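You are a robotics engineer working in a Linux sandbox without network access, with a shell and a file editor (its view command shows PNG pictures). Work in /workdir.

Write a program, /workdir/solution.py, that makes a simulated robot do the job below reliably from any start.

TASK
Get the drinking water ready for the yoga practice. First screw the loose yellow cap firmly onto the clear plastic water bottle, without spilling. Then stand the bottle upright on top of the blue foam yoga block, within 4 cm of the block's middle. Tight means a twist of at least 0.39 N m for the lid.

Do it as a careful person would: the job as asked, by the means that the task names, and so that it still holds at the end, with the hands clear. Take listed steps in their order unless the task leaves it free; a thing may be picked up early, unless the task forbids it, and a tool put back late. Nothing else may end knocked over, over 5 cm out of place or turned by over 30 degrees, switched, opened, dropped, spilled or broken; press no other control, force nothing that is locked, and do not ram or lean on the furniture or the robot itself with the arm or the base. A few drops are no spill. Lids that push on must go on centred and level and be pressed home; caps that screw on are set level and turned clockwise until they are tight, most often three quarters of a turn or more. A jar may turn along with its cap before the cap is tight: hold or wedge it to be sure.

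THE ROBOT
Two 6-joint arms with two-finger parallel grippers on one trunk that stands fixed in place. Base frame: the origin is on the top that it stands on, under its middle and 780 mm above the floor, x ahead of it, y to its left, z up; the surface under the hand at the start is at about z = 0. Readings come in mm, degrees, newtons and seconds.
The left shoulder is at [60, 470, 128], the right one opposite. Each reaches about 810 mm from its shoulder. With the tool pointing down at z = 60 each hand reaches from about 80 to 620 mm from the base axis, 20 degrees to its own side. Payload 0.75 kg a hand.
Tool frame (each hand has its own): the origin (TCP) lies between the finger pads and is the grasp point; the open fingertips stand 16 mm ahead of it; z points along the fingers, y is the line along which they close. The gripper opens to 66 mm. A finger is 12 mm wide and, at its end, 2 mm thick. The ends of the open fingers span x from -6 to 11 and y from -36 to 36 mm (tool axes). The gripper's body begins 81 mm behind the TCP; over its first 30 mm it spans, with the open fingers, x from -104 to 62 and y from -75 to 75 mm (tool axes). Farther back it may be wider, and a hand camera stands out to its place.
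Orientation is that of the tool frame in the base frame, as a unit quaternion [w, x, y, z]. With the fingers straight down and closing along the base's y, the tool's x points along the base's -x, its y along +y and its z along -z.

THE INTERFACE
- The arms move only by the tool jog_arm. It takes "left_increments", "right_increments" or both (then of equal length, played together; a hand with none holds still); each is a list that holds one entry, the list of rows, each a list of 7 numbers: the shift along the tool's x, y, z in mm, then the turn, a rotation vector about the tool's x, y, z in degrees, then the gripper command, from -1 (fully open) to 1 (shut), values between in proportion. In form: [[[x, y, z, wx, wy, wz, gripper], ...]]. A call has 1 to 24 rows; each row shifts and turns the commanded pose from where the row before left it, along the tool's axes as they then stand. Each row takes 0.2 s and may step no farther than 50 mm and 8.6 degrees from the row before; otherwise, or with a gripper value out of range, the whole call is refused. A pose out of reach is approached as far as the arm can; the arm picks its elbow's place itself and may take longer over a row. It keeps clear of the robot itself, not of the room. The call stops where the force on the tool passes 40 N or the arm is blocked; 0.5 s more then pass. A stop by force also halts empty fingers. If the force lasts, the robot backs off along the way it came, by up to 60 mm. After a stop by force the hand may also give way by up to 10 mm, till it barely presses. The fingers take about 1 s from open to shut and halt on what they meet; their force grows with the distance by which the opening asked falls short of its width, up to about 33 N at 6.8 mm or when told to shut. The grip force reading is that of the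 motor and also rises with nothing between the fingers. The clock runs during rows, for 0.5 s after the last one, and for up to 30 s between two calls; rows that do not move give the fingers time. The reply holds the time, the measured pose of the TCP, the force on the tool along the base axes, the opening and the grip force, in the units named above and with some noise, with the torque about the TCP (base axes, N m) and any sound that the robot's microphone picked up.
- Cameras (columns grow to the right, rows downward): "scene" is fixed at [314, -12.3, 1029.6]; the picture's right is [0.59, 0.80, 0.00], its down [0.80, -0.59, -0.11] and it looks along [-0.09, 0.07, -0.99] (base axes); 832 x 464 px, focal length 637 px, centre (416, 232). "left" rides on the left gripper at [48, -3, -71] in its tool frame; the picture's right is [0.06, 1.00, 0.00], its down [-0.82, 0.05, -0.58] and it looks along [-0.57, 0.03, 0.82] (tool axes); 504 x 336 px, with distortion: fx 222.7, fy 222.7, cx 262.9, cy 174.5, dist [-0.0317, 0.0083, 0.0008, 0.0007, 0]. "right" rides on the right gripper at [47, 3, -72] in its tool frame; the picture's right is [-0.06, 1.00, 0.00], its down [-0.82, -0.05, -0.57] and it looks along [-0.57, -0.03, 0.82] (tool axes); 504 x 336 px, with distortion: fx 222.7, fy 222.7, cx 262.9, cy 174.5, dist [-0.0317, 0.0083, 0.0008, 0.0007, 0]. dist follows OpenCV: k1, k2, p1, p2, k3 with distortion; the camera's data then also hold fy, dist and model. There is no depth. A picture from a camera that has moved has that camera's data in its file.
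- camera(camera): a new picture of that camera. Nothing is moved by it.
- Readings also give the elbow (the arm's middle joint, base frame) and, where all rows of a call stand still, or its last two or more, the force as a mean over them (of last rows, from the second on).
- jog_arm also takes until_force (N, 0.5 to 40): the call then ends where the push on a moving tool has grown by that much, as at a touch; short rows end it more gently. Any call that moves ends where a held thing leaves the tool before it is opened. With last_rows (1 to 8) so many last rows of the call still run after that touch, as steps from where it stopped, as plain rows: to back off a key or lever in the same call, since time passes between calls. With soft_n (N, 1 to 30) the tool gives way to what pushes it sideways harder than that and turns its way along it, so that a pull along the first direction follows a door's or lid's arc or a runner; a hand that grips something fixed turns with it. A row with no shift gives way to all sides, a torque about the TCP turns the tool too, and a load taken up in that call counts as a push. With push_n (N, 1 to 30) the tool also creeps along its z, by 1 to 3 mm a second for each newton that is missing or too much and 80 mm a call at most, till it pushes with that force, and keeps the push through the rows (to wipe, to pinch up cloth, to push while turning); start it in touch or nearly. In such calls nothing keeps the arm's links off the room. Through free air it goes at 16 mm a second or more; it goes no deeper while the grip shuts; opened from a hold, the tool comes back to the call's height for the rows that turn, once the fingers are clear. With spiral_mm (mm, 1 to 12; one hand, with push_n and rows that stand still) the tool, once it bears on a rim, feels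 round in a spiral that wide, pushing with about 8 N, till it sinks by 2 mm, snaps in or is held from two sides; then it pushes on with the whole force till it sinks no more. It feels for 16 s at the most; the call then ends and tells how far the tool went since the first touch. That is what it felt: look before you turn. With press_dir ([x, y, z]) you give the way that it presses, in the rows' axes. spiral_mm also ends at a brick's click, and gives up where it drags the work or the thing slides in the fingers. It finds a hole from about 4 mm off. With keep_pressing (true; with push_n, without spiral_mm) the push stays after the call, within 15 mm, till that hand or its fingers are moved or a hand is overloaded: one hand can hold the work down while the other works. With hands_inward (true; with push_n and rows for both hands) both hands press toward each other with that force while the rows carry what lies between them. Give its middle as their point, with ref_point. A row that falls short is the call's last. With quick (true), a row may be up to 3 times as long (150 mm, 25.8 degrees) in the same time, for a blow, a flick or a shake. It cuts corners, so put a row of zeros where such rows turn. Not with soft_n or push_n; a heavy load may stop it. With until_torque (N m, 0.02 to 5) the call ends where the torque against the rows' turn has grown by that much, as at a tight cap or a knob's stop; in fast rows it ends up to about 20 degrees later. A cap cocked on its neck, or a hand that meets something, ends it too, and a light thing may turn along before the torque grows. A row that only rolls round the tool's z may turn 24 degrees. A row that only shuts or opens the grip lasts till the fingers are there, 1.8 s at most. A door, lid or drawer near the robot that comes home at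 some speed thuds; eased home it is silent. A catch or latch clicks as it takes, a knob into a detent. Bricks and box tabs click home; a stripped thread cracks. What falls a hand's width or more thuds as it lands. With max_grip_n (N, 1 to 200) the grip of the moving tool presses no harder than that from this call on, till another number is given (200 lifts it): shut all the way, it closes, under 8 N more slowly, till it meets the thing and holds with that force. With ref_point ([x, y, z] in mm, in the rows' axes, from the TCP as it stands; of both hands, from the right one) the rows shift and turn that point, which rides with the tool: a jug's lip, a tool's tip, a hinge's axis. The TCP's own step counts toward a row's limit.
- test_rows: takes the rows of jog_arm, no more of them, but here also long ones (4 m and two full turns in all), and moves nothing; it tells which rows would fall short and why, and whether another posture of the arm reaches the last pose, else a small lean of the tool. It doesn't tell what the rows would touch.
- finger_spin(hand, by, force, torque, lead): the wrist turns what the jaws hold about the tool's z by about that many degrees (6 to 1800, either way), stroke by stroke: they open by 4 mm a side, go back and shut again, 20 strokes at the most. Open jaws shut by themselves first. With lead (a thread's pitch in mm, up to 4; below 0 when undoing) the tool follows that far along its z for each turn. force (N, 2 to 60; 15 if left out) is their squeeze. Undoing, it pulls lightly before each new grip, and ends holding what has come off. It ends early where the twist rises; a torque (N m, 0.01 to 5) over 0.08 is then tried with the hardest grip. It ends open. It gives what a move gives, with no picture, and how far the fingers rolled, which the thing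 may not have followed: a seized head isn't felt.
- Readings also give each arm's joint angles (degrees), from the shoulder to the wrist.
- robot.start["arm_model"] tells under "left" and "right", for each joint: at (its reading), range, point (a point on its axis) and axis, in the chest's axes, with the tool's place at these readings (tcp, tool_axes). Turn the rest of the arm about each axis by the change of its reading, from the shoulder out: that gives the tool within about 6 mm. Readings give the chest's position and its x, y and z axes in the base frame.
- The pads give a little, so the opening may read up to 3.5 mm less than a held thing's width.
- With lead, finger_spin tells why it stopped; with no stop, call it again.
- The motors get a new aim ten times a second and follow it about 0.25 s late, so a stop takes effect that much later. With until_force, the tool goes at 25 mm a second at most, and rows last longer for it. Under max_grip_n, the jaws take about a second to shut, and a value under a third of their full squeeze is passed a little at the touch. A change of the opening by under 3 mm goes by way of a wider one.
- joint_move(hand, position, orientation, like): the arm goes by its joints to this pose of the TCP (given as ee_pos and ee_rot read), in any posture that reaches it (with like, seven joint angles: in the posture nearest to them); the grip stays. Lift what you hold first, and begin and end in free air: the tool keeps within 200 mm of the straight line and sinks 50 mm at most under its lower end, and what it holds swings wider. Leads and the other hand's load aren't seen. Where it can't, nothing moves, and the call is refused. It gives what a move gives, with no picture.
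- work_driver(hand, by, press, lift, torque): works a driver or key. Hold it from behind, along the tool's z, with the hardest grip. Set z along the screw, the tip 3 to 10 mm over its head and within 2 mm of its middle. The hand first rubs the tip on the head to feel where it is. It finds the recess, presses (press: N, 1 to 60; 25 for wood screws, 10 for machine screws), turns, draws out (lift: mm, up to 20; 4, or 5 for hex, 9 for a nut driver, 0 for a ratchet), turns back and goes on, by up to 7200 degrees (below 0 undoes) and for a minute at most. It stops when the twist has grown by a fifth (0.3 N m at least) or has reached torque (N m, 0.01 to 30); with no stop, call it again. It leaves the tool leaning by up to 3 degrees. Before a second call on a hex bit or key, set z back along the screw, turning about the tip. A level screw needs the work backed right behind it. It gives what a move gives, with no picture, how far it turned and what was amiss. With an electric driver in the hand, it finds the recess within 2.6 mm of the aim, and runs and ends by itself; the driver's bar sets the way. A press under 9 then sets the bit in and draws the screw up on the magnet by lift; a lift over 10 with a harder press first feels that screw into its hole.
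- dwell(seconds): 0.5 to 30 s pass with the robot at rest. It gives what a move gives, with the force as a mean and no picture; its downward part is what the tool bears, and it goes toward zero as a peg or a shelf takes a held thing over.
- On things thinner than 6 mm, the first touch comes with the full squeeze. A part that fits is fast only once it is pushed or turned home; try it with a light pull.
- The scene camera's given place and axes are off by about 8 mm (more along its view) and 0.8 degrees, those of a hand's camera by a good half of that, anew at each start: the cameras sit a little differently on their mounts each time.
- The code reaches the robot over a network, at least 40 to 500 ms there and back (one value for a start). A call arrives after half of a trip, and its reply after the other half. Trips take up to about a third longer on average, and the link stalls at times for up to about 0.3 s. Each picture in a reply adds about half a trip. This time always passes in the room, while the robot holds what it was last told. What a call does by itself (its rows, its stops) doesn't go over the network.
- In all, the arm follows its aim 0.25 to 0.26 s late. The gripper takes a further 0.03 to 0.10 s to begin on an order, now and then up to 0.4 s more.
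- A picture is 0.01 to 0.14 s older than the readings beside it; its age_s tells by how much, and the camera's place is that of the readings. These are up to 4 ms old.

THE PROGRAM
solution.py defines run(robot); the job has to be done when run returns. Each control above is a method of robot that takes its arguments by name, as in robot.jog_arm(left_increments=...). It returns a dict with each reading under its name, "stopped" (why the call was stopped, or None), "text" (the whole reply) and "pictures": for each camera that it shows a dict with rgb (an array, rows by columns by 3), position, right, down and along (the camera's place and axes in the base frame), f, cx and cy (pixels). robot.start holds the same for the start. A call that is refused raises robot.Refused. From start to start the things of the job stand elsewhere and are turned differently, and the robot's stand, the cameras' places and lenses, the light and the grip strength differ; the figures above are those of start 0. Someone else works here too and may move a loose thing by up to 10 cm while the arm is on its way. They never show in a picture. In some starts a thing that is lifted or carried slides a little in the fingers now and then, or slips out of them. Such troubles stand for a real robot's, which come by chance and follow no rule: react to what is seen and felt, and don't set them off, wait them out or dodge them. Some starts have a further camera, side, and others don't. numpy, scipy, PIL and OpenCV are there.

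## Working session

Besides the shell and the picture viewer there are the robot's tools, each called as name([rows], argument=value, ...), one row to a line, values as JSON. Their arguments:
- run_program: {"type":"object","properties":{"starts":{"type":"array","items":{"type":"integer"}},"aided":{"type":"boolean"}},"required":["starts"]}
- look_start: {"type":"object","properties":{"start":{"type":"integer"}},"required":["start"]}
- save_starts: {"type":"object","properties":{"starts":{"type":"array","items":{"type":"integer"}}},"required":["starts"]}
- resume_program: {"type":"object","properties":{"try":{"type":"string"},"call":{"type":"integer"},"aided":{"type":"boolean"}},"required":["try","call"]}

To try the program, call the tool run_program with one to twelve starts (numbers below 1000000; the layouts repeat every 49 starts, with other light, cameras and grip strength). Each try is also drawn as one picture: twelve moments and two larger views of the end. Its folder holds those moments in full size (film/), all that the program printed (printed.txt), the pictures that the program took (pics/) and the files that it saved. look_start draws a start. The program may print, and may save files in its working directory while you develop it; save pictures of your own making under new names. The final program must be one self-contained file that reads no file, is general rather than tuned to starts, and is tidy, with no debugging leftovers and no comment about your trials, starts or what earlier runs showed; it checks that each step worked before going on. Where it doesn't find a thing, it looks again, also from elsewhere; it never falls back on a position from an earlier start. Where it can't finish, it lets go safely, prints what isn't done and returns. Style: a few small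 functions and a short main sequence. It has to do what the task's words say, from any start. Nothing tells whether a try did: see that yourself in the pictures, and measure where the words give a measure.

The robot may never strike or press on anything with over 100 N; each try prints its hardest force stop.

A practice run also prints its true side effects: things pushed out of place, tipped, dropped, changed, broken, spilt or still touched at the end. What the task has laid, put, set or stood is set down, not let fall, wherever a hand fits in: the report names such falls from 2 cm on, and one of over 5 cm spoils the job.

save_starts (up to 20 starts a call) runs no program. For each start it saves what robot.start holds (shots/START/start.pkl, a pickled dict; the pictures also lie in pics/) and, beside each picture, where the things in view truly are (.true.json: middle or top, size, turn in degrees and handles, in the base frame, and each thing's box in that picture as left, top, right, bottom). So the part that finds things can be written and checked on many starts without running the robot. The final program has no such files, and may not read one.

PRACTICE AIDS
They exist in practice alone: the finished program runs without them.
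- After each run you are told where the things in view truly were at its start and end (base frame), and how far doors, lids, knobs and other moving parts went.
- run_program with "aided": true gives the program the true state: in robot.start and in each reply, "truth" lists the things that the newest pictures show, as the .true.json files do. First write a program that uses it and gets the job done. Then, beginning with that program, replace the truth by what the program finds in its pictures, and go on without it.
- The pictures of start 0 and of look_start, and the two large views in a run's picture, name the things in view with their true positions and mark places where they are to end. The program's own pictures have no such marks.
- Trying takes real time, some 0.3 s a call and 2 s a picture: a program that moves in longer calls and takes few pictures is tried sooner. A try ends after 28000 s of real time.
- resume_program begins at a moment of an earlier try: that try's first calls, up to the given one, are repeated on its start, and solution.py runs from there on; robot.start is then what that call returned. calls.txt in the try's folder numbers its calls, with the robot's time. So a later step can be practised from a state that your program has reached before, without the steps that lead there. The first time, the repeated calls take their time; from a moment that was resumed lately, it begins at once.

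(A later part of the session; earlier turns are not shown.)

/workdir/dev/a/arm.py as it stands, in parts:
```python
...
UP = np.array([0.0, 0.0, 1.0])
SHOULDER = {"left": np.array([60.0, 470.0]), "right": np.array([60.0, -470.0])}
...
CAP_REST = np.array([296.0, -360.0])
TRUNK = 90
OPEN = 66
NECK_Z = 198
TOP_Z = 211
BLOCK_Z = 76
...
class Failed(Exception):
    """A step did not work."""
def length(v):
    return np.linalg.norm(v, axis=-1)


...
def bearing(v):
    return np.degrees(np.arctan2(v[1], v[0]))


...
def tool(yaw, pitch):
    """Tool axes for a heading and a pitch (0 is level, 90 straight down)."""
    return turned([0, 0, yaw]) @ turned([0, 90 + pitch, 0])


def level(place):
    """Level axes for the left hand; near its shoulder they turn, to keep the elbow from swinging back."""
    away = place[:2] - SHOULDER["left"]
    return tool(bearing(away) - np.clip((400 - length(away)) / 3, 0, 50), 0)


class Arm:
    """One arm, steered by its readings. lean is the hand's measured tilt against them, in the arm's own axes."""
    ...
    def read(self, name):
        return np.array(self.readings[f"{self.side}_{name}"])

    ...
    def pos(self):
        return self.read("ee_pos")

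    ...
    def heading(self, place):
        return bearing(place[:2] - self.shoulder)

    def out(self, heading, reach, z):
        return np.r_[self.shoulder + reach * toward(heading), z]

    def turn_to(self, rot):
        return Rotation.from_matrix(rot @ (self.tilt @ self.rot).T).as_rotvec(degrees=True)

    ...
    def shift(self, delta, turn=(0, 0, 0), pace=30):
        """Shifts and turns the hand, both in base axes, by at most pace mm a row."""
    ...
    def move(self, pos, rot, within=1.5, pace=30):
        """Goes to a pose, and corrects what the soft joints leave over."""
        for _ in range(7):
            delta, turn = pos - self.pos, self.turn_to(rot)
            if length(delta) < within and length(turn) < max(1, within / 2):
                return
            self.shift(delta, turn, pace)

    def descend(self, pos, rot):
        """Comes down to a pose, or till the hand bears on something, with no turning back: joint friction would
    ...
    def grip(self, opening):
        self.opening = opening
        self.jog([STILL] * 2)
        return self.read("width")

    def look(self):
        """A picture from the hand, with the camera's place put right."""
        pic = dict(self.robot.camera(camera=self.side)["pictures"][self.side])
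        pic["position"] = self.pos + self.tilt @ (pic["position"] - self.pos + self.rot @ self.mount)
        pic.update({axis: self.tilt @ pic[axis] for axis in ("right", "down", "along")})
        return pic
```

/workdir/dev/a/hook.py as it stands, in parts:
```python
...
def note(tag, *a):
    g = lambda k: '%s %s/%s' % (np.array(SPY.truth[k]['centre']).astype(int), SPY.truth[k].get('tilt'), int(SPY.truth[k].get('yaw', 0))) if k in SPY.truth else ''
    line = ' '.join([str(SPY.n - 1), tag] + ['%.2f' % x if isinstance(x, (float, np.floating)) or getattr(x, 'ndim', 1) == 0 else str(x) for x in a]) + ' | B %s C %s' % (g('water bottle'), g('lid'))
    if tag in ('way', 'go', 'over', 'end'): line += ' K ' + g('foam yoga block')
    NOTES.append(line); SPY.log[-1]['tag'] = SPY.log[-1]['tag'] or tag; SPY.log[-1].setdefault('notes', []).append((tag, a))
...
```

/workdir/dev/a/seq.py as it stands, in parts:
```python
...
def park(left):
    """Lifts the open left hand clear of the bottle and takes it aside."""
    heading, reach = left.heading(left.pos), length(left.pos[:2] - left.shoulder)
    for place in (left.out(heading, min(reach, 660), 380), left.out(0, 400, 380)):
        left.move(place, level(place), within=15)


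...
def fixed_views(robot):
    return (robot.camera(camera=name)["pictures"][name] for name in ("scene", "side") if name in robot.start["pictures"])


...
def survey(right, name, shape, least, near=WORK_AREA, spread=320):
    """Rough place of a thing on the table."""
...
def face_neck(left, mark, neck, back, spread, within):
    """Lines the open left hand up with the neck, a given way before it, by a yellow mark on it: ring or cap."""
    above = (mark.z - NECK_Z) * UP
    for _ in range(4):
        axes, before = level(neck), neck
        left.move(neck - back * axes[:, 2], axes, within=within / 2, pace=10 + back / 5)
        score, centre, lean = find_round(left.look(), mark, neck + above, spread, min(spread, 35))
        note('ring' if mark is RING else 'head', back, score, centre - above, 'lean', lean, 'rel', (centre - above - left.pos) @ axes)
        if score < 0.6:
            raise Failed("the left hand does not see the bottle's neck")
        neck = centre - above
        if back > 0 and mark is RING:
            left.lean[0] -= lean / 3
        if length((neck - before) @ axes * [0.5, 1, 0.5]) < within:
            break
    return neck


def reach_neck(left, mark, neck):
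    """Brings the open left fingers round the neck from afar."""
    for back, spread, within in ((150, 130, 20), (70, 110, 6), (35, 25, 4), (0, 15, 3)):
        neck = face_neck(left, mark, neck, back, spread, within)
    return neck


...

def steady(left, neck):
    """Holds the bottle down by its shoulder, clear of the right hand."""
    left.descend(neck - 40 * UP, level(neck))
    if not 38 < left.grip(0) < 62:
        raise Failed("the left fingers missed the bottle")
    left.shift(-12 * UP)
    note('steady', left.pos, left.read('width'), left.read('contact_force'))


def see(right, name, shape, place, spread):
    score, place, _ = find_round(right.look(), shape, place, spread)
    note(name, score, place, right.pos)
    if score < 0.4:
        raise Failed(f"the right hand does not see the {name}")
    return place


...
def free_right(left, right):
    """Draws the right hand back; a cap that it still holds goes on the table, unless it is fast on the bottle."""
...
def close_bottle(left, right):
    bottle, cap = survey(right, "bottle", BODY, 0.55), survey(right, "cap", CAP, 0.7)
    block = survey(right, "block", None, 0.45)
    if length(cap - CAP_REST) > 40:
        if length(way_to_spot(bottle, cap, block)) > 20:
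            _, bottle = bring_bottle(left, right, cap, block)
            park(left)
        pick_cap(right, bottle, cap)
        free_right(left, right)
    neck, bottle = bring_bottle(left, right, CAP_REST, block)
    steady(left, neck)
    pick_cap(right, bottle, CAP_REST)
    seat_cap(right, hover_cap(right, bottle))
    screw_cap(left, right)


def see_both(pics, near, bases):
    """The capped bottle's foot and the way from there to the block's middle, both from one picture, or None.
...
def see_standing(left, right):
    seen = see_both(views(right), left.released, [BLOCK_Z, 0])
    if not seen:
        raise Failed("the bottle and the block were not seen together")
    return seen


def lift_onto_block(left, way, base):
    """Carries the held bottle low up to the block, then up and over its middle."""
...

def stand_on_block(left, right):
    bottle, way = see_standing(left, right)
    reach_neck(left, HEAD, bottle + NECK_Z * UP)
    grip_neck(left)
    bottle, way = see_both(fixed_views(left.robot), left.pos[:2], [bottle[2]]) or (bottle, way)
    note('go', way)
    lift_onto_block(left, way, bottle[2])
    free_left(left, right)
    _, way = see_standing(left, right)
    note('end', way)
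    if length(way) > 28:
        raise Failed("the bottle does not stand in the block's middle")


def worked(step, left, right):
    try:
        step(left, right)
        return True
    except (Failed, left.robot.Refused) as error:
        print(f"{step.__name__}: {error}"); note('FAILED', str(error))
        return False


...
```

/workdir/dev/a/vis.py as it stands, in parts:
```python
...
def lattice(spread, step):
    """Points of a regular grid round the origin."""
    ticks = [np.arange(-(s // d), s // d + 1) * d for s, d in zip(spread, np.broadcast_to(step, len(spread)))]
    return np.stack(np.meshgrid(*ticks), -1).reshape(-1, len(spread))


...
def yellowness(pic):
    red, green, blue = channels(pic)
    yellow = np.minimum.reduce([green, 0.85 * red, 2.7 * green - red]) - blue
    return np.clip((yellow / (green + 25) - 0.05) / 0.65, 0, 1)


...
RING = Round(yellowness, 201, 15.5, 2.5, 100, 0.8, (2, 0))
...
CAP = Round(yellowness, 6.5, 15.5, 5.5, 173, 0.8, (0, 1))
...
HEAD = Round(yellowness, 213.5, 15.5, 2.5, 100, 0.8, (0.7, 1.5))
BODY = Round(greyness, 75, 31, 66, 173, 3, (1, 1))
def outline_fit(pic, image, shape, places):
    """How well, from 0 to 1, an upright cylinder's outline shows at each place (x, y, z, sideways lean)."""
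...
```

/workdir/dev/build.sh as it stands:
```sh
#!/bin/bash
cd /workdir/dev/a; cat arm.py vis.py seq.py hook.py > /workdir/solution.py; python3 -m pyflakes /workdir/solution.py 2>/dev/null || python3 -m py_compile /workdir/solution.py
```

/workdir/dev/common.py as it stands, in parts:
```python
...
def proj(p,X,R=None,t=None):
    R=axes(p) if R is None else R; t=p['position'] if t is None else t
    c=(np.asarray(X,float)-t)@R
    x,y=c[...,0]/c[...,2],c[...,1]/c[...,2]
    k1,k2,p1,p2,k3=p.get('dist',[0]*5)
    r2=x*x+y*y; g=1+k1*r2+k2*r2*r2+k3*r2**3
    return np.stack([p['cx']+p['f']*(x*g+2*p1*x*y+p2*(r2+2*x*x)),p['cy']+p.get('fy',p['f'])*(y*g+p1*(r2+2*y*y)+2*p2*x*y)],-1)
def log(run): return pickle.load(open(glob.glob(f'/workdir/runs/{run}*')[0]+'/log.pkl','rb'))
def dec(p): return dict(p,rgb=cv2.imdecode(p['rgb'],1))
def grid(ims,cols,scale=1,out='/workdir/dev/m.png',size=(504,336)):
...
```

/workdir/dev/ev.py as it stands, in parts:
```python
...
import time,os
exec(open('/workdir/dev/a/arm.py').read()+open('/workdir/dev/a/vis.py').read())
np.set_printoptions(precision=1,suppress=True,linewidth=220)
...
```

```bash
cd /workdir/dev; cp -r a a_old3; python3 - <<'E'
import re
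p='a/arm.py'; s=open(p).read()
s=s.replace('''def level(place):
    """Level axes for the left hand; near its shoulder they turn, to keep the elbow from swinging back."""
    away = place[:2] - SHOULDER["left"]
    return tool(bearing(away) - np.clip((400 - length(away)) / 3, 0, 50), 0)


''','')
s=s.replace('''    def out(self, heading, reach, z):''','''    def reach(self, place):
        return length(place[..., :2] - self.shoulder)

    def stance(self, place):
        """Axes for holding the bottle: steep for the right hand, level for the left, which turns aside near its
        shoulder to keep the elbow from swinging back."""
        if self.side == "right":
            return tool(self.heading(place), 70)
        return tool(self.heading(place) - np.clip((470 - self.reach(place)) / 4, 0, 44), 0)

    def out(self, heading, reach, z):''')
s=s.replace("TRUNK = 90\n","TRUNK = 90\nLEFT_REACH = 690\nRIGHT_REACH = 440\n")
open(p,'w').write(s)
p='a/seq.py'; s=open(p).read()
s=s.replace("left.heading(left.pos), length(left.pos[:2] - left.shoulder)","left.heading(left.pos), left.reach(left.pos)")
s=s.replace("left.move(place, level(place), within=15)","left.move(place, left.stance(place), within=15)")
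s=s.replace("axes, before = level(neck), neck","axes, before = left.stance(neck), neck")
a=s.index("def reach_neck"); b=s.index("def steady")
s=s[:a]+'''def reach_neck(left, mark, neck, afar):
    """Brings the open left fingers round the neck."""
    approach = [(np.clip(left.reach(neck) - 370, 90, 150), 130, 20), (70, 110, 6)] if afar else []
    for back, spread, within in approach + [(35, 30, 4), (0, 15, 3)]:
        neck = face_neck(left, mark, neck, back, spread, within)
    return neck


def mark_height(arm, mark):
    """Height of the held bottle's yellow mark above the TCP."""
    pic, heights = arm.look(), np.arange(-30, 25, 0.5)
    places = np.c_[arm.pos + np.outer(heights, UP), 0 * heights]
    scores = outline_fit(pic, yellowness(pic), mark._replace(arc=50), places)
    note('height', heights[scores.argmax()], scores.max(), arm.pos, arm.read('width'), arm.read('contact_force')[2])
    return heights[scores.argmax()]


def grip_neck(arm):
    if not 18 < arm.grip(0) < 34:
        raise Failed("the fingers missed the neck")


def carry(arm, mark, goal):
    """Takes the held bottle to a place in short stages, upward first. False where it slips on the way."""
    held, stage = mark_height(arm, mark), 4
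    for _ in range(60):
        ahead = goal - arm.pos
        if length(ahead) < 5:
            return True
        stage = 4 if ahead[2] > 5 else min(20, stage + 3)
        ahead[:2] *= 0 if ahead[2] > 5 else min(1, stage / length(ahead[:2]))
        ahead[2] = np.clip(ahead[2], -10, 10)
        arm.shift(ahead, arm.turn_to(arm.stance(arm.pos + ahead)), pace=7)
        if not arm.holding or mark_height(arm, mark) < held - 8:
            return False
    return False


def set_down(arm):
    """Lowers the bottle, if it is still held, till it stands, and lets go."""
    if arm.holding:
        arm.descend(np.r_[arm.pos[:2], NECK_Z - 50], arm.stance(arm.pos))
    if arm.opening == 0:
        arm.released = arm.pos[:2]
        arm.look(); note('down', arm.pos, arm.read('contact_force')[2])
    arm.grip(OPEN)


def way_to_spot(left, right, bottle, cap, block):
    """Shortest way for the bottle to a spot that both hands reach well and that leaves room round the cap."""
    spots = bottle + lattice([280, 280], 5)
    path = bottle + np.linspace(0.2, 1, 5)[:, None, None] * (spots - bottle)
    reach = np.maximum(0, [right.reach(spots) - RIGHT_REACH, 3 * (left.reach(spots) - LEFT_REACH)]).sum(0)
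    crowding = np.maximum(0, [140 - length(spots - cap), 190 - length(spots - CAP_REST), 190 - length(spots),
                              75 - length(path - cap).min(0),
                              175 - length(path - block).min(0)]).sum(0)
    return spots[(length(spots - bottle) + 10 * reach + 20 * crowding).argmin()] - bottle


def fetch_bottle(left, right, cap, block):
    """Gives the bottle's place; one that is too far for the left hand is first brought nearer by the right."""
    for _ in range(4):
        bottle = survey(right, "bottle", BODY, 0.5)
        if left.reach(bottle) < LEFT_REACH + 15:
            return bottle
        ring = np.r_[bottle, RING.z]
        axes = right.stance(ring)
        for back, spread in ((130, 110), (70, 25), (40, 12)):
            right.move(ring - back * axes[:, 2], axes, within=3)
            ring = see(right, "neck", RING, ring, spread)
        right.descend(ring + 5 * UP, axes)
        try:
            grip_neck(right)
            carry(right, RING, right.pos + np.r_[way_to_spot(left, right, ring[:2], cap, block), 14])
            set_down(right)
        finally:
            right.grip(OPEN)
        free_right(left, right)
    raise Failed("the bottle stays out of reach")


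def bring_bottle(left, right, cap, block):
    """Carries the open bottle to a good spot, just clear of the table. Ends with open fingers round its neck."""
    neck = reach_neck(left, RING, np.r_[fetch_bottle(left, right, cap, block), NECK_Z], afar=True)
    for _ in range(6):
        bottle = survey(right, "bottle", BODY, 0.4, neck[:2], 65)
        way = way_to_spot(left, right, bottle, cap, block)
        note('spot', way)
        if length(way) < 20:
            return neck, bottle
        grip_neck(left)
        carry(left, RING, left.pos + np.r_[way, 14])
        set_down(left)
        neck = reach_neck(left, RING, np.r_[left.pos[:2], neck[2]], afar=False)
    raise Failed("the bottle keeps slipping")


'''+s[b:]
s=s.replace("left.descend(neck - 40 * UP, level(neck))","left.descend(neck - 40 * UP, left.stance(neck))")
s=s.replace('''    bottle, cap = survey(right, "bottle", BODY, 0.55), survey(right, "cap", CAP, 0.7)
    block = survey(right, "block", None, 0.45)
    if length(cap - CAP_REST) > 40:
        if length(way_to_spot(bottle, cap, block)) > 20:
''','''    cap, block = survey(right, "cap", CAP, 0.7), survey(right, "block", None, 0.45)
    if length(cap - CAP_REST) > 40:
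        bottle = fetch_bottle(left, right, cap, block)
        if length(way_to_spot(left, right, bottle, cap, block)) > 20:
''')
a=s.index("def stand_on_block"); b=s.index("def worked")
s=s[:a]+'''def place_bottle(left, bottle, way):
    """Sets the bottle down on the block, and again where it comes to stand off the middle."""
    neck = bottle + NECK_Z * UP
    for turn in range(3):
        reach_neck(left, HEAD, neck, afar=turn == 0)
        grip_neck(left)
        bottle, way = see_both(fixed_views(left.robot), left.pos[:2], [bottle[2]]) or (bottle, way)
        note('go', way)
        lift_onto_block(left, way, bottle[2])
        set_down(left)
        seen = see_both(fixed_views(left.robot), left.pos[:2], [BLOCK_Z])
        note('stood', seen)
        if not seen or length(seen[1]) < 22:
            break
        (bottle, way), neck = seen, left.pos
    park(left)


def stand_on_block(left, right):
    bottle, way = see_standing(left, right)
    if length(way) > 30:
        place_bottle(left, bottle, way)
        bottle, way = see_standing(left, right)
    note('end', way)
    if length(way) > 30:
        raise Failed("the bottle does not stand in the block's middle")


'''+s[b:]
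open(p,'w').write(s)
p='a/hook.py'; s=open(p).read()
s=s.replace("('way', 'go', 'over', 'end')","('way', 'go', 'over', 'end', 'stood')"); open(p,'w').write(s)
E
grep -n "level(" a/*.py; ./build.sh
```

```text
a/aided1.py:17:    left.move(np.r_[xy, base + NECK_Z], level(xy), pace=10); pics('neck', 'left')
a/aided1.py:19:    left.move(np.r_[xy, base + 208], level(xy), within=3, pace=6); pics('lifted', 'left'); SPY.tell('lifted', 'left')
a/aided1.py:40:    left.move(np.r_[spot, 208], level(spot), within=3, pace=10); pics('carried', 'left'); SPY.tell('carried', 'left')
a/aided1.py:42:    xy = ring(); left.move(np.r_[xy, HOLD_Z], level(xy), pace=8); pics('hold', 'left'); left.grip(0)
a/aided1.py:83:        left.move(np.r_[k, 288], level(k), within=3, pace=15)
a/aided1.py:89:    left.move(np.r_[k, 345], level(k), within=8, pace=15)
a/aided2.py:17:    left.move(np.r_[xy, base + NECK_Z], level(xy), pace=10); pics('neck', 'left')
a/aided2.py:19:    left.move(np.r_[xy, base + 208], level(xy), within=3, pace=6); pics('lifted', 'left'); SPY.tell('lifted', 'left')
a/seq.py:3:def swing_level(left):
a/seq.py:439:    swing_level(left)
```

run_program(starts=[17,38,25,20], aided=true)

```text
start 17: the program ran to its end; ended at 484 s after 469 calls; force stops 0; side effects: none; picture: runs/026_start17/film.png
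truly, at the start (base frame, mm): water bottle middle [386.0, -212.0, 107.0], turned 35.0 degrees; foam yoga block middle [447.0, 173.0, 38.0], turned -6.0 degrees; lid middle [280.0, -200.0, 7.0], turned -90.0 degrees; hand towel middle [541.0, 520.0, 3.0]; flaxseed eye pillow middle [276.0, -575.0, 12.0]
truly, at the end (base frame, mm): water bottle middle [439.0, 173.0, 183.0], turned 86.0 degrees; foam yoga block middle [447.0, 173.0, 38.0], turned -6.0 degrees; lid middle [439.0, 173.0, 286.0], turned 177.0 degrees; hand towel middle [541.0, 520.0, 3.0]
close_bottle: the cap does not go onto the neck

start 38: the program ran to its end; ended at 406 s after 395 calls; force stops 0; side effects: none; picture: runs/026_start38/film.png
truly, at the start (base frame, mm): water bottle middle [369.0, -266.0, 107.0], turned 135.0 degrees; foam yoga block middle [345.0, 32.0, 38.0], turned -137.0 degrees; lid middle [280.0, -250.0, 7.0], turned -90.0 degrees; hand towel middle [541.0, 470.0, 3.0]; flaxseed eye pillow middle [276.0, -625.0, 12.0]
truly, at the end (base frame, mm): water bottle middle [349.0, 37.0, 183.0], turned 152.0 degrees; foam yoga block middle [345.0, 32.0, 38.0], turned -137.0 degrees; lid middle [349.0, 37.0, 286.0], turned -88.0 degrees; hand towel middle [541.0, 470.0, 3.0]

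start 25: the program ran to its end; ended at 410 s after 335 calls; force stops 0; side effects: none; picture: runs/026_start25/film.png
truly, at the start (base frame, mm): water bottle middle [453.0, -96.0, 107.0], turned 106.0 degrees; foam yoga block middle [248.0, 232.0, 38.0], turned 120.0 degrees; lid middle [280.0, -150.0, 7.0], turned -90.0 degrees
truly, at the end (base frame, mm): water bottle middle [241.0, 243.0, 183.0], turned 71.0 degrees; foam yoga block middle [248.0, 232.0, 38.0], turned 120.0 degrees; lid middle [241.0, 243.0, 286.0], turned -109.0 degrees; hand towel middle [541.0, 570.0, 3.0]

start 20: the program ran to its end; ended at 599 s after 498 calls; force stops 0; side effects: none; picture: runs/026_start20/film.png
truly, at the start (base frame, mm): water bottle middle [163.0, -142.0, 107.0], turned -162.0 degrees; foam yoga block middle [359.0, 126.0, 38.0], turned 166.0 degrees; lid middle [230.0, -250.0, 7.0], turned -90.0 degrees; hand towel middle [491.0, 470.0, 3.0]; cork yoga block middle [420.0, -650.0, 38.0], turned -2.0 degrees; flaxseed eye pillow middle [226.0, -625.0, 12.0]
truly, at the end (base frame, mm): water bottle middle [362.0, 124.0, 183.0], turned -172.0 degrees; foam yoga block middle [359.0, 126.0, 38.0], turned 166.0 degrees; lid middle [362.0, 124.0, 286.0], turned -94.0 degrees; hand towel middle [491.0, 470.0, 3.0]
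stand_on_block: the bottle does not stand in the block's middle
stand_on_block: the bottle does not stand in the block's middle
```

```bash
cd /workdir/dev; export OMP_NUM_THREADS=1; python3 summ.py 026; head -45 /workdir/runs/026_start17/notes.txt | cut -c1-170; echo; grep -n " go \| over\| down\| stood\| end\|FAILED\| way\|!" /workdir/runs/026_start20/notes.txt | cut -c1-220 | tail -40
```

```text
026_start17 off 8 z 183 cap 103 maxtilt 3 twist 0.60@279 free 0.04 n6 | ring 0.88 head 0.92 cap 0.64 neck 0.81 ht 0.67 views 14,6 held 3 slides 8 end [11.  5.] 470 [(232, 'the cap does not go onto the neck')]
026_start20 off 4 z 183 cap 103 maxtilt 9 twist 0.66@263 free -0.06 n6 | ring 0.83 head 0.85 cap 0.74 neck 0.95 ht 0.61 views 10,22 held 6 slides 5 SLIP[(311, 'l'), (357, 'l'), (359, 'l'), (404, 'l')] end [-5.  1.] 499 [(279, "the bottle does not stand in the block's"), (430, "the bottle does not stand in the block's")]
026_start25 off 13 z 183 cap 103 maxtilt 4 twist 0.60@263 free 0.10 n5 | ring 0.86 head 0.84 cap 0.54 neck 0.80 ht 0.74 views 11,9 held 3 slides 6 SLIP[(113, 'r')] end [10. -9.] 336 
026_start38 off 6 z 183 cap 103 maxtilt 3 twist 0.57@277 free 0.04 n9 | ring 0.80 head 0.92 cap 0.67 neck 0.79 ht 0.62 views 10,6 held 4 slides 5 end [-4. -5.] 396 
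3 survey cap 1.00 [ 295.4 -200.4    6.5] | B [ 386 -212  107] 0/35 C [ 280 -200    7] 0/-90
4 survey block 0.82 [454.7 171.3] | B [ 386 -212  107] 0/35 C [ 280 -200    7] 0/-90
5 survey bottle 0.94 [ 398.6 -210.2   75. ] | B [ 386 -212  107] 0/35 C [ 280 -200    7] 0/-90
8 neck 0.81 [ 386.9 -219.4  201. ] [ 364.7 -237.9  323.2] | B [ 386 -212  107] 0/35 C [ 280 -200    7] 0/-90
13 neck 0.88 [ 384.7 -217.8  201. ] [ 366.2 -234.6  265.9] | B [ 386 -212  107] 0/35 C [ 280 -200    7] 0/-90
16 neck 0.89 [ 385.1 -216.   201. ] [ 374.8 -225.7  237.9] | B [ 386 -212  107] 0/35 C [ 280 -200    7] 0/-90
22 height -4.00 0.91 [ 384.3 -216.6  206.9] 25.40 6.40 | B [ 386 -212  107] 0/35 C [ 280 -200    7] 0/-90
24 height -4.00 0.93 [ 382.4 -218.5  208.9] 25.30 -10.30 | B [ 383 -213  108] 1/35 C [ 280 -200    7] 0/-90
26 height -4.00 0.93 [ 383.9 -218.   212.8] 25.30 -12.30 | B [ 385 -212  112] 1/36 C [ 280 -200    7] 0/-90
28 height -5.00 0.89 [ 384.5 -217.9  215.1] 25.30 -8.10 | B [ 386 -212  114] 1/35 C [ 280 -200    7] 0/-90
30 height -4.00 0.90 [ 385.2 -217.   217.5] 25.30 -8.80 | B [ 387 -210  117] 1/35 C [ 280 -200    7] 0/-90
32 height -4.50 0.88 [ 383.4 -211.7  221.3] 25.30 -13.40 | B [ 386 -205  121] 2/36 C [ 280 -200    7] 0/-90
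34 height -4.50 0.94 [ 377.5 -204.1  222. ] 25.30 -11.40 | B [ 380 -197  122] 2/37 C [ 280 -200    7] 0/-90
36 height -4.50 0.87 [ 371.9 -193.3  227.4] 25.30 -11.90 | B [ 375 -185  127] 2/39 C [ 280 -200    7] 0/-90
38 height -4.50 0.88 [ 363.  -179.8  228.5] 25.30 -7.70 | B [ 366 -171  128] 3/41 C [ 280 -200    7] 0/-90
40 height -4.50 0.82 [ 356.4 -162.8  220.1] 25.30 -11.90 | B [ 358 -155  120] 2/44 C [ 280 -200    7] 0/-90
42 height -5.00 0.78 [ 346.9 -145.3  221.4] 25.30 -12.10 | B [ 348 -137  121] 2/46 C [ 280 -200    7] 0/-90
44 height -4.00 0.76 [ 339.4 -126.9  221. ] 25.30 -12.70 | B [ 340 -119  121] 2/48 C [ 280 -200    7] 0/-90
46 height -4.50 0.77 [ 331.3 -108.2  221.5] 25.30 -10.80 | B [ 332 -100  121] 2/51 C [ 280 -200    7] 0/-90
48 height -5.00 0.71 [322.4 -90.6 220.6] 25.30 -11.30 | B [322 -83 121] 1/53 C [ 280 -200    7] 0/-90
50 height -4.00 0.78 [314.3 -72.  221.2] 25.30 -11.70 | B [314 -64 122] 2/55 C [ 280 -200    7] 0/-90
52 height -4.00 0.79 [308.4 -61.5 220.4] 25.30 -11.40 | B [307 -53 121] 2/56 C [ 280 -200    7] 0/-90
58 down [308.4 -61.8 206.3] 16.60 | B [308 -54 107] 1/57 C [ 280 -200    7] 0/-90
66 survey bottle 0.50 [316.3 -47.7  75. ] | B [309 -51 107] 0/57 C [ 280 -200    7] 0/-90
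67 survey bottle 0.49 [316.5 -47.7  75. ] | B [309 -51 107] 0/57 C [ 280 -200    7] 0/-90
69 survey bottle 0.50 [316.5 -47.7  75. ] | B [309 -51 107] 0/57 C [ 280 -200    7] 0/-90
71 ring 150.00 0.94 [300.4 -65.1 192.3] lean 0.90 rel [  3.7 -26.4 161.5] | B [309 -51 107] 0/57 C [ 280 -200    7] 0/-90
73 ring 150.00 0.92 [296.6 -57.1 192.5] lean 0.90 rel [  0.7   1.4 141.1] | B [309 -51 107] 0/57 C [ 280 -200    7] 0/-90
76 ring 70 0.89 [297.3 -53.7 191.6] lean 2.10 rel [-0.1  3.2 65.7] | B [309 -51 107] 0/57 C [ 280 -200    7] 0/-90
78 ring 35 0.93 [298.8 -54.  191.3] lean 1.50 rel [ 0.2  0.8 36.5] | B [309 -51 107] 0/57 C [ 280 -200    7] 0/-90
80 ring 0 0.99 [300.2 -54.5 190.6] lean 3.90 rel [0.  1.7 1.6] | B [309 -51 107] 0/57 C [ 280 -200    7] 0/-90
81 survey bottle 0.48 [315.7 -47.7  75. ] | B [309 -51 107] 0/57 C [ 280 -200    7] 0/-90
81 spot [-80. -20.] | B [309 -51 107] 0/57 C [ 280 -200    7] 0/-90
83 height 2.00 0.85 [300.4 -54.1 190.2] 27.30 1.20 | B [309 -52 107] 0/57 C [ 280 -200    7] 0/-90
85 height 2.00 0.83 [301.4 -55.8 190.5] 27.10 -5.70 | B [309 -53 107] 1/57 C [ 280 -200    7] 0/-90
87 height 2.00 0.86 [301.6 -55.4 190.5] 27.10 -8.90 | B [309 -53 107] 1/57 C [ 280 -200    7] 0/-90
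89 height 2.50 0.86 [301.9 -55.2 190.6] 27.00 -9.60 | B [308 -53 107] 1/57 C [ 280 -200    7] 0/-90
91 height 2.00 0.85 [301.9 -55.4 193.2] 26.70 -12.60 | B [307 -55 109] 2/58 C [ 280 -200    7] 0/-90
93 height 2.00 0.87 [302.3 -55.6 203. ] 26.70 -14.10 | B [308 -56 119] 2/58 C [ 280 -200    7] 0/-90
95 height 2.50 0.84 [296.4 -58.  207.3] 26.60 -13.20 | B [302 -59 124] 3/57 C [ 280 -200    7] 0/-90
97 height 1.50 0.86 [288.1 -61.1 209.7] 26.60 -12.40 | B [294 -63 126] 3/56 C [ 280 -200    7] 0/-90
99 height 2.50 0.83 [275.7 -63.6 206.1] 26.60 -9.90 | B [281 -65 122] 3/55 C [ 280 -200    7] 0/-90
101 height 2.00 0.86 [258.4 -67.6 203.9] 26.60 -11.90 | B [263 -68 120] 3/53 C [ 280 -200    7] 0/-90
103 height 2.50 0.83 [240.  -70.5 202.6] 26.60 -10.50 | B [245 -71 118] 2/51 C [ 280 -200    7] 0/-90
105 height 2.00 0.83 [220.3 -74.  203.6] 26.60 -10.80 | B [225 -76 119] 3/50 C [ 280 -200    7] 0/-90

125:279 FAILED the bottle does not stand in the block's middle | B [384 149 183] 0/-142 C [384 149 286] 0/-64
126:286 way 0.86 [381.4 153.8 287. ] 0.45 [358.2 131.3] | B [384 149 183] 0/-142 C [384 149 286] 0/-64 K [359 126  38] 0/166
131:302 way 0.94 [380.  155.5 287. ] 0.45 [358.2 131.3] | B [384 149 182] 0/-142 C [384 149 286] 0/-64 K [359 126  38] 0/166
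132:302 go [-21.7 -24.1] | B [384 149 182] 0/-142 C [384 149 286] 0/-64 K [359 126  38] 0/166
144:322 way 0.99 [360.7 132.4 307. ] 0.39 [358.2 131.3] | B [362 133 202] 3/-144 C [362 127 306] 3/-66 K [359 126  38] 0/166
145:322 over [351.7 131.5 300.3] (array([360.7, 132.4,  96. ]), array([-2.5, -1.1])) | B [362 133 202] 3/-144 C [362 127 306] 3/-66 K [359 126  38] 0/166
146:330 down [350.6 130.9 281.1] 8.20 | B [360 133 184] 4/-145 C [360 126 287] 4/-67
147:   ! 331 jog_arm {'left hand out of reach, approached as far as the arm can': "row 1 (row 1: the arm can't take that pose from this posture; short by 0.0 mm and 3.0 degrees)"}
148:332 way 0.89 [376.2 146.6 287. ] 0.42 [358.2 131.3] | B [378 142 183] 2/-150 C [375 139 287] 2/-72 K [359 126  38] 0/166
149:332 stood (array([376.2, 146.6,  76. ]), array([-18. , -15.3])) | B [378 142 183] 2/-150 C [375 139 287] 2/-72 K [359 126  38] 0/166
153:350 way 0.98 [377.8 148.8 287. ] 0.43 [358.2 131.3] | B [381 144 183] 0/-149 C [380 144 286] 0/-71 K [359 126  38] 0/166
154:350 go [-19.6 -17.4] | B [381 144 183] 0/-149 C [380 144 286] 0/-71 K [359 126  38] 0/166
165:368 way 0.99 [361.4 131.7 307. ] 0.38 [358.2 131.3] | B [361 132 203] 3/-154 C [361 126 306] 3/-76 K [359 126  38] 0/166
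166:368 over [349.8 131.  300.9] (array([361.4, 131.7,  96. ]), array([-3.2, -0.4])) | B [361 132 203] 3/-154 C [361 126 306] 3/-76 K [359 126  38] 0/166
167:377 down [350.3 132.2 281. ] 14.60 | B [360 132 184] 4/-153 C [361 126 287] 4/-76
168:   ! 378 jog_arm {'left hand out of reach, approached as far as the arm can': "row 1 (row 1: the arm can't take that pose from this posture; short by 0.0 mm and 4.0 degrees)"}
169:379 way 0.85 [375.6 145.6 287. ] 0.41 [358.2 131.3] | B [378 142 183] 2/-157 C [376 139 287] 2/-79 K [359 126  38] 0/166
170:379 stood (array([375.6, 145.6,  76. ]), array([-17.4, -14.3])) | B [378 142 183] 2/-157 C [376 139 287] 2/-79 K [359 126  38] 0/166
174:393 way 0.97 [375.1 149.7 287. ] 0.42 [358.2 131.3] | B [378 145 183] 1/-157 C [377 144 286] 1/-79 K [359 126  38] 0/166
175:393 go [-16.9 -18.3] | B [378 145 183] 1/-157 C [377 144 286] 1/-79 K [359 126  38] 0/166
188:415 way 0.99 [354.1 131.2 307. ] 0.37 [358.2 131.3] | B [358 132 201] 3/-159 C [358 126 305] 3/-81 K [359 126  38] 0/166
189:415 over [348.8 129.9 299.1] (array([354.1, 131.2,  96. ]), array([4.1, 0.1])) | B [358 132 201] 3/-159 C [358 126 305] 3/-81 K [359 126  38] 0/166
190:424 down [348.8 129.8 279.8] 11.80 | B [357 131 183] 3/-160 C [358 126 287] 3/-82
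191:   ! 425 jog_arm {'left hand out of reach, approached as far as the arm can': "row 1 (row 1: the arm can't take that pose from this posture; short by 0.0 mm and 4.0 degrees)"}
192:426 way 0.88 [374.6 145.2 287. ] 0.41 [358.2 131.3] | B [376 142 183] 2/-164 C [374 138 287] 2/-87 K [359 126  38] 0/166
193:426 stood (array([374.6, 145.2,  76. ]), array([-16.4, -13.9])) | B [376 142 183] 2/-164 C [374 138 287] 2/-87 K [359 126  38] 0/166
194:430 way 0.85 [383.7 155.6 287. ] 0.46 [358.2 131.3] | B [387 150 183] 0/-167 C [387 150 286] 0/-89 K [359 126  38] 0/166
195:430 end [-25.5 -24.3] | B [387 150 183] 0/-167 C [387 150 286] 0/-89 K [359 126  38] 0/166
196:430 FAILED the bottle does not stand in the block's middle | B [387 150 183] 0/-167 C [387 150 286] 0/-89
197:437 way 0.85 [383.7 155.4 287. ] 0.46 [358.2 131.3] | B [387 150 183] 0/-167 C [387 150 286] 0/-89 K [359 126  38] 0/166
202:457 way 0.94 [386.1 155.4 287. ] 0.46 [358.2 131.3] | B [387 149 183] 0/-167 C [386 149 286] 0/-90 K [359 126  38] 0/166
203:457 go [-27.8 -24. ] | B [387 149 183] 0/-167 C [386 149 286] 0/-90 K [359 126  38] 0/166
215:477 way 0.90 [359.1 130.7 307. ] 0.35 [358.2 131.3] | B [361 125 204] 2/-172 C [358 126 308] 2/-95 K [359 126  38] 0/166
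216:477 over [348.  128.2 297.5] (array([359.1, 130.7,  96. ]), array([-0.9,  0.6])) | B [361 125 204] 2/-172 C [358 126 308] 2/-95 K [359 126  38] 0/166
217:486 down [349.5 128.8 276. ] 17.20 | B [361 125 183] 1/-172 C [359 125 286] 1/-94
218:   ! 487 jog_arm {'left hand out of reach, approached as far as the arm can': "row 1 (row 1: the arm can't take that pose from this posture; short by 0.0 mm and 4.0 degrees)"}
219:488 way 0.84 [363.4 129.5 287. ] 0.27 [357.5 131. ] | B [362 124 183] 0/-172 C [362 124 286] 0/-94 K [359 126  38] 0/166
220:488 stood (array([363.4, 129.5,  76. ]), array([-5.9,  1.5])) | B [362 124 183] 0/-172 C [362 124 286] 0/-94 K [359 126  38] 0/166
221:492 way 0.83 [362.4 130.1 287. ] 0.27 [357.5 131. ] | B [362 124 183] 0/-172 C [362 124 286] 0/-94 K [359 126  38] 0/166
222:492 end [-4.9  0.9] | B [362 124 183] 0/-172 C [362 124 286] 0/-94 K [359 126  38] 0/166
```

```bash
cd /workdir/dev; cat jd.py; python3 jd.py 026_start20 left 320 340; python3 - <<'E'
from common import *
L=log('026_start20')
for n in (330,331,333): print(n,L[n]['call'],str(L[n]['kw'])[:300],'\n',(L[n]['text'] or '')[:900])
E
```

```text
import sys,pickle,numpy as np,glob
from scipy.spatial.transform import Rotation as R
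np.set_printoptions(precision=0,suppress=True,linewidth=250)
run=glob.glob(f'/workdir/runs/{sys.argv[1]}*')[0]; L=pickle.load(open(run+'/log.pkl','rb')); h=sys.argv[2]; a,b=int(sys.argv[3]),int(sys.argv[4])
for e in L[a:b+1]:
    r=e['read']
    if h+'_increments' not in e['kw'] and e['call']!='joint_move': continue
    rows=np.array(e['kw'][h+'_increments'][0]) if e['call']=='jog_arm' else np.zeros((1,7))
    M=R.from_quat(np.roll(r[h+'_ee_rot'],-1)).as_matrix(); B=e['truth'].get('water bottle',{})
    print(e['n'],len(rows),rows.sum(0)[:6],np.array(r[h+'_ee_pos']),'q',np.array(r[h+'_joint angles'])[[0,1,3,4,5,6]],'F',np.array(r[h+'_contact_force']),'w%.0f'%r[h+'_width'],'pr %.0f %.0f'%(np.degrees(M[2,2]),np.degrees(M[2,1])),'Bt',B.get('tilt'),(e['extra'].get('stopped') or '')[30:70])
320 2 [  4. -13.   3.   1.   0.  -0.] [352. 132. 300.] q [ 45. -15. 132. -21. -29.  19.] F [ -2.   2. -10.] w26 pr 1 -0 Bt 3 
323 2 [ 7.  0. -0.  0.  1. -0.] [350. 131. 301.] q [ 45. -15. 132. -21. -29.  19.] F [ 1. -3.  0.] w26 pr 1 -0 Bt 3 
324 2 [ 7.  1.  0. -0.  1. -0.] [350. 132. 297.] q [ 45. -15. 132. -22. -30.  19.] F [-1. -2.  4.] w26 pr 0 -0 Bt 3 
325 2 [ 7.  1.  1. -0.  0. -0.] [352. 133. 291.] q [ 45. -14. 132. -20. -30.  18.] F [0. 1. 3.] w26 pr 0 -0 Bt 4 
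326 2 [ 7. -1.  1.  0. -0. -0.] [352. 131. 282.] q [ 45. -13. 133. -20. -32.  18.] F [-2. -2.  4.] w25 pr -0 -0 Bt 4 
327 2 [ 7.  0. -0. -0. -0.  0.] [351. 131. 281.] q [ 45. -13. 134. -20. -34.  17.] F [-1. -1.  7.] w25 pr 1 -0 Bt 4 
328 2 [ 7.  1.  0. -0.  1. -0.] [353. 132. 281.] q [ 44. -12. 134. -18. -34.  16.] F [ 3. -0.  9.] w25 pr 1 -1 Bt 4 
329 2 [ 7. -1. -0.  0.  1.  0.] [351. 131. 281.] q [ 45. -12. 134. -19. -34.  16.] F [ 3. -5.  8.] w25 pr 1 0 Bt 4 
331 2 [0. 0. 0. 0. 0. 0.] [351. 131. 281.] q [ 45. -12. 134. -19. -34.  16.] F [ 0. -0.  0.] w66 pr 1 -0 Bt 2 
333 3 [ -1.  -0. -35.  -0.   1.  -0.] [334. 158. 258.] q [ 42. -16. 142. -22. -38.  17.] F [ 7. -9. -1.] w66 pr -0 0 Bt 9 
334 2 [-23.  -1.  -4.  -0.  -0.  -0.] [330. 163. 275.] q [ 43. -20. 141. -23. -32.  20.] F [ 3. -1. -9.] w66 pr -1 -0 Bt 1 
335 1 [-6. -1.  3.  0. -1.  0.] [331. 161. 282.] q [ 43. -20. 140. -24. -31.  21.] F [ 1.  1. -6.] w66 pr -0 -0 Bt 0 
337 2 [ 4. 22. -1. -3. -1.  0.] [344. 172. 288.] q [ 40. -20. 140. -23. -33.  20.] F [-6.  4.  2.] w66 pr 1 0 Bt 0 
338 1 [10.  4.  1. -1.  1. -0.] [348. 174. 284.] q [ 40. -20. 140. -22. -33.  19.] F [-0. -0.  4.] w66 pr 1 -0 Bt 0 
339 1 [ 6. -0. -1.  0.  1. -0.] [349. 174. 277.] q [ 40. -19. 140. -22. -33.  19.] F [-1. -2.  4.] w66 pr -0 -0 Bt 0 
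330 camera {'camera': 'left'} 
 taken
331 jog_arm {'left_increments': [[[0.0, 0.0, 0.0, 0.0, 0.0, 0.0, -1.0], [0.0, 0.0, 0.0, 0.0, 0.0, 0.0, -1.0]]]} 
 t: 416.2
left_ee_pos: [350.8, 131.2, 281.1]
left_ee_rot: [0.633, 0.324, 0.619, -0.332]
left_contact_force: [0.2, -0.1, 0.2]
left_mean force: [1.6, 0.46, -0.12]
left_moment: [0.04, 0.0, -0.03]
left_width: 65.7
left_finger_force: 0.2
left_joint angles: [44.6, -12.5, 0.0, 134.1, -19.2, -34.4, 16.2]
left_elbow: [56.6, 475.5, 434.1]
left hand out of reach, approached as far as the arm can: row 1 (row 1: the arm can't take that pose from this posture; short by 0.0 mm and 3.0 degrees)
right_ee_pos: [218.8, -268.1, 381.9]
right_ee_rot: [0.078, -0.422, 0.894, 0.126]
right_contact_force: [-1.9, 0.0, -0.8]
right_mean force: [-0.45, -0.19, -0.2]
right_moment: [0.02, 0.02, -0.04]
right_width: 66.1
right_finger_force: 0.0
right_joint angles: [43.3, -21.3, 0.0, 82.7, 11.3, 105.3, -3.0]
right_elbow: [19.3, -508.4, 430.8]
left joints allow a turn about the tool's z of: [190.0, -160.0]
chest position: [-0
333 jog_arm {'left_increments': [[[-0.26596104486115374, -0.013853289760888067, -11.663626533805447, -0.02475442719290055, 0.4284847486976074, -0.05010371772198785, -1.0], [-0.17871832237912455, -0.009008110781661987, -11.665294240879545, -0.024754427192900545, 0.4284847486976074, -0.0501037177219879, -1.0], [- 
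 t: 418.4
left_ee_pos: [334.1, 157.8, 258.3]
left_ee_rot: [0.626, 0.33, 0.626, -0.329]
left_contact_force: [6.6, -8.7, -1.0]
left_moment: [0.07, 0.09, 0.04]
left_width: 65.7
left_finger_force: 0.1
left_joint angles: [42.5, -16.1, 0.0, 141.6, -21.7, -37.5, 17.3]
left_elbow: [42.9, 486.9, 432.3]
right_ee_pos: [218.8, -268.1, 381.9]
right_ee_rot: [0.078, -0.422, 0.894, 0.126]
right_contact_force: [-0.6, -1.0, 0.1]
right_moment: [0.02, 0.01, -0.01]
right_width: 66.1
right_finger_force: 0.1
right_joint angles: [43.3, -21.3, 0.0, 82.7, 11.3, 105.3, -3.0]
right_elbow: [19.3, -508.4, 430.8]
left joints allow a turn about the tool's z of: [190.0, -150.0]
chest position: [-0.1, -0.1, 127.9]
chest axes: [[1.0, 0.0, 0.0], [0.0, 1.0, 0.0], [0.0, 0.0, 1.0]]
head pan, tilt: [-19.7, 59.9]
```

```bash
cd /workdir/dev; python3 - <<'E'
from common import *
L=log('026_start20')
ims=[]
for n in (302,321,322,330,332,336):
    for c,p in L[n]['pics'].items():
        im=dec(p)['rgb']
        if c=='scene':
            u,v=proj(p,[365,135,200]).astype(int); im=im[max(0,v-84):v+84,max(0,u-126):u+126]
        ims.append((im,f'{n} {c}'))
grid(ims,3,0.9)
for n in range(300,350):
    t=L[n]['truth']
    if t['water bottle']['n']==n: print(n,t['water bottle']['centre'],t['lid']['centre'],t['water bottle']['tilt'],L[n]['read']['left_ee_pos'],L[n]['read']['left_width'])
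E
```

```text
300 [384.0, 149.0, 183.0] [384.0, 149.0, 286.0] 0 [372.2, 152.5, 277.5] 65.6
301 [384.0, 149.0, 183.0] [384.0, 149.0, 286.0] 0 [373.1, 153.1, 276.4] 26.8
302 [384.0, 149.0, 182.0] [384.0, 149.0, 286.0] 0 [373.1, 153.1, 276.4] 26.8
303 [384.0, 149.0, 182.0] [384.0, 149.0, 286.0] 0 [373.1, 153.1, 276.4] 26.8
304 [384.0, 149.0, 182.0] [384.0, 149.0, 286.0] 0 [373.1, 153.1, 276.4] 26.8
305 [385.0, 149.0, 183.0] [385.0, 149.0, 286.0] 0 [374.0, 152.5, 276.4] 27.3
306 [385.0, 149.0, 183.0] [385.0, 149.0, 286.0] 0 [374.0, 152.5, 276.4] 27.3
307 [386.0, 149.0, 183.0] [387.0, 149.0, 286.0] 1 [376.0, 152.2, 277.1] 27.3
308 [386.0, 149.0, 183.0] [387.0, 149.0, 286.0] 1 [376.0, 152.2, 277.1] 27.3
309 [389.0, 149.0, 188.0] [389.0, 149.0, 291.0] 0 [377.7, 152.6, 282.0] 27.2
310 [389.0, 149.0, 188.0] [389.0, 150.0, 292.0] 0 [377.7, 152.6, 282.0] 27.2
311 [389.0, 152.0, 193.0] [386.0, 150.0, 297.0] 2 [376.1, 153.3, 291.9] 27.4
312 [387.0, 155.0, 194.0] [386.0, 150.0, 297.0] 3 [376.1, 153.3, 291.9] 27.4
313 [383.0, 153.0, 198.0] [383.0, 147.0, 302.0] 3 [372.3, 151.3, 296.6] 26.3
314 [383.0, 153.0, 198.0] [383.0, 148.0, 302.0] 3 [372.3, 151.3, 296.6] 26.3
315 [384.0, 153.0, 199.0] [383.0, 148.0, 302.0] 3 [372.3, 151.3, 296.6] 26.3
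316 [380.0, 149.0, 201.0] [379.0, 144.0, 304.0] 3 [368.7, 147.6, 299.0] 25.9
317 [379.0, 149.0, 201.0] [379.0, 143.0, 304.0] 3 [368.7, 147.6, 299.0] 25.9
318 [373.0, 142.0, 202.0] [372.0, 137.0, 305.0] 3 [361.7, 140.8, 299.9] 25.8
319 [373.0, 142.0, 202.0] [372.0, 137.0, 305.0] 3 [361.7, 140.8, 299.9] 25.8
320 [362.0, 133.0, 202.0] [362.0, 127.0, 306.0] 3 [351.7, 131.5, 300.3] 25.6
321 [362.0, 133.0, 202.0] [362.0, 127.0, 306.0] 3 [351.7, 131.5, 300.3] 25.6
322 [362.0, 133.0, 202.0] [362.0, 127.0, 306.0] 3 [351.7, 131.5, 300.3] 25.6
323 [361.0, 132.0, 203.0] [361.0, 127.0, 306.0] 3 [350.4, 131.0, 300.6] 25.5
324 [361.0, 134.0, 199.0] [361.0, 127.0, 302.0] 3 [350.3, 131.6, 296.8] 25.6
325 [362.0, 135.0, 193.0] [363.0, 128.0, 297.0] 4 [352.3, 132.6, 291.3] 25.6
326 [361.0, 134.0, 184.0] [362.0, 127.0, 288.0] 4 [351.8, 131.2, 282.1] 25.4
327 [360.0, 134.0, 184.0] [361.0, 127.0, 287.0] 4 [350.8, 131.3, 281.4] 25.4
328 [361.0, 134.0, 184.0] [363.0, 127.0, 287.0] 4 [353.0, 132.0, 281.1] 25.3
329 [360.0, 133.0, 184.0] [361.0, 126.0, 287.0] 4 [350.6, 130.9, 281.1] 25.4
330 [360.0, 133.0, 184.0] [360.0, 126.0, 287.0] 4 [350.6, 130.9, 281.1] 25.4
331 [378.0, 142.0, 183.0] [375.0, 139.0, 287.0] 2 [350.8, 131.2, 281.1] 65.7
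332 [378.0, 142.0, 183.0] [375.0, 139.0, 287.0] 2 [350.8, 131.2, 281.1] 65.7
333 [365.0, 152.0, 185.0] [350.0, 159.0, 287.0] 9 [334.1, 157.8, 258.3] 65.7
334 [380.0, 146.0, 183.0] [378.0, 148.0, 287.0] 1 [329.6, 163.3, 274.8] 65.6
335 [382.0, 145.0, 183.0] [382.0, 145.0, 286.0] 0 [331.1, 160.6, 281.6] 65.6
336 [382.0, 145.0, 183.0] [382.0, 145.0, 286.0] 0 [331.1, 160.6, 281.6] 65.6
337 [382.0, 145.0, 183.0] [382.0, 145.0, 286.0] 0 [344.0, 172.5, 288.3] 65.6
338 [382.0, 145.0, 183.0] [382.0, 145.0, 286.0] 0 [348.3, 173.7, 283.8] 65.6
339 [382.0, 145.0, 183.0] [382.0, 145.0, 286.0] 0 [349.2, 174.0, 277.0] 65.6
340 [382.0, 145.0, 183.0] [382.0, 145.0, 286.0] 0 [349.2, 174.0, 277.0] 65.6
341 [382.0, 145.0, 183.0] [382.0, 145.0, 286.0] 0 [368.0, 150.8, 272.3] 65.6
342 [382.0, 145.0, 183.0] [382.0, 145.0, 286.0] 0 [370.2, 146.2, 275.1] 65.6
343 [382.0, 145.0, 183.0] [382.0, 145.0, 286.0] 0 [371.6, 147.5, 275.6] 65.6
344 [382.0, 145.0, 183.0] [382.0, 145.0, 286.0] 0 [371.9, 147.8, 275.6] 65.6
345 [382.0, 145.0, 183.0] [382.0, 145.0, 286.0] 0 [373.4, 148.8, 276.3] 65.6
346 [382.0, 145.0, 183.0] [382.0, 145.0, 286.0] 0 [370.8, 148.5, 280.1] 65.6
347 [382.0, 145.0, 183.0] [382.0, 145.0, 286.0] 0 [369.3, 148.0, 279.3] 65.6
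348 [382.0, 145.0, 183.0] [382.0, 145.0, 286.0] 0 [369.3, 148.0, 279.3] 65.6
349 [381.0, 144.0, 183.0] [380.0, 144.0, 286.0] 0 [368.9, 148.7, 279.1] 25.6
```

View /workdir/dev/m.png

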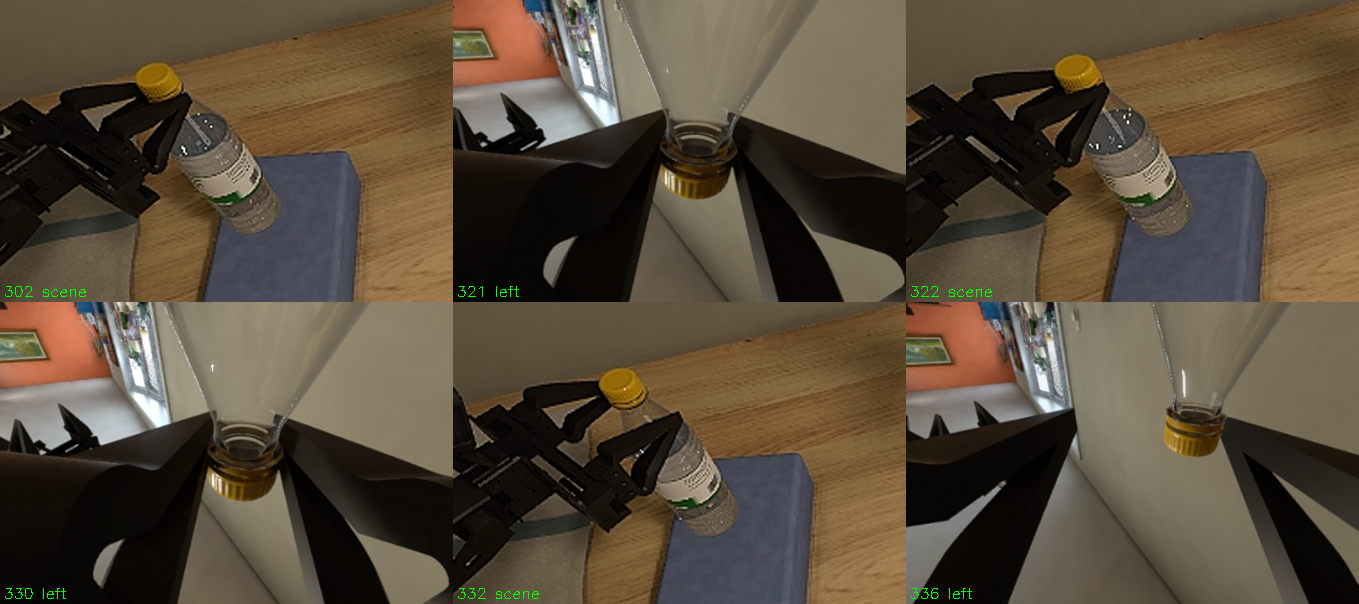

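```bash
cd /workdir; cat > solution.py <<'E'
import numpy as np
def run(robot):
    def j(rows,w,**k):
        r=robot.jog_arm(left_increments=[[[*x,1-2*w/66] for x in rows]],**k)
        T={t['name']:t for t in r['truth']}
        print(w,r['left_ee_pos'],r['left_width'],r['left_contact_force'],T['water bottle']['centre'],T['lid']['centre'],T['water bottle']['tilt'])
    for w in (0,28,33,38,44,50,58,66,66): j([[0]*6]*2,w)
E
```

```text
(no output)
```

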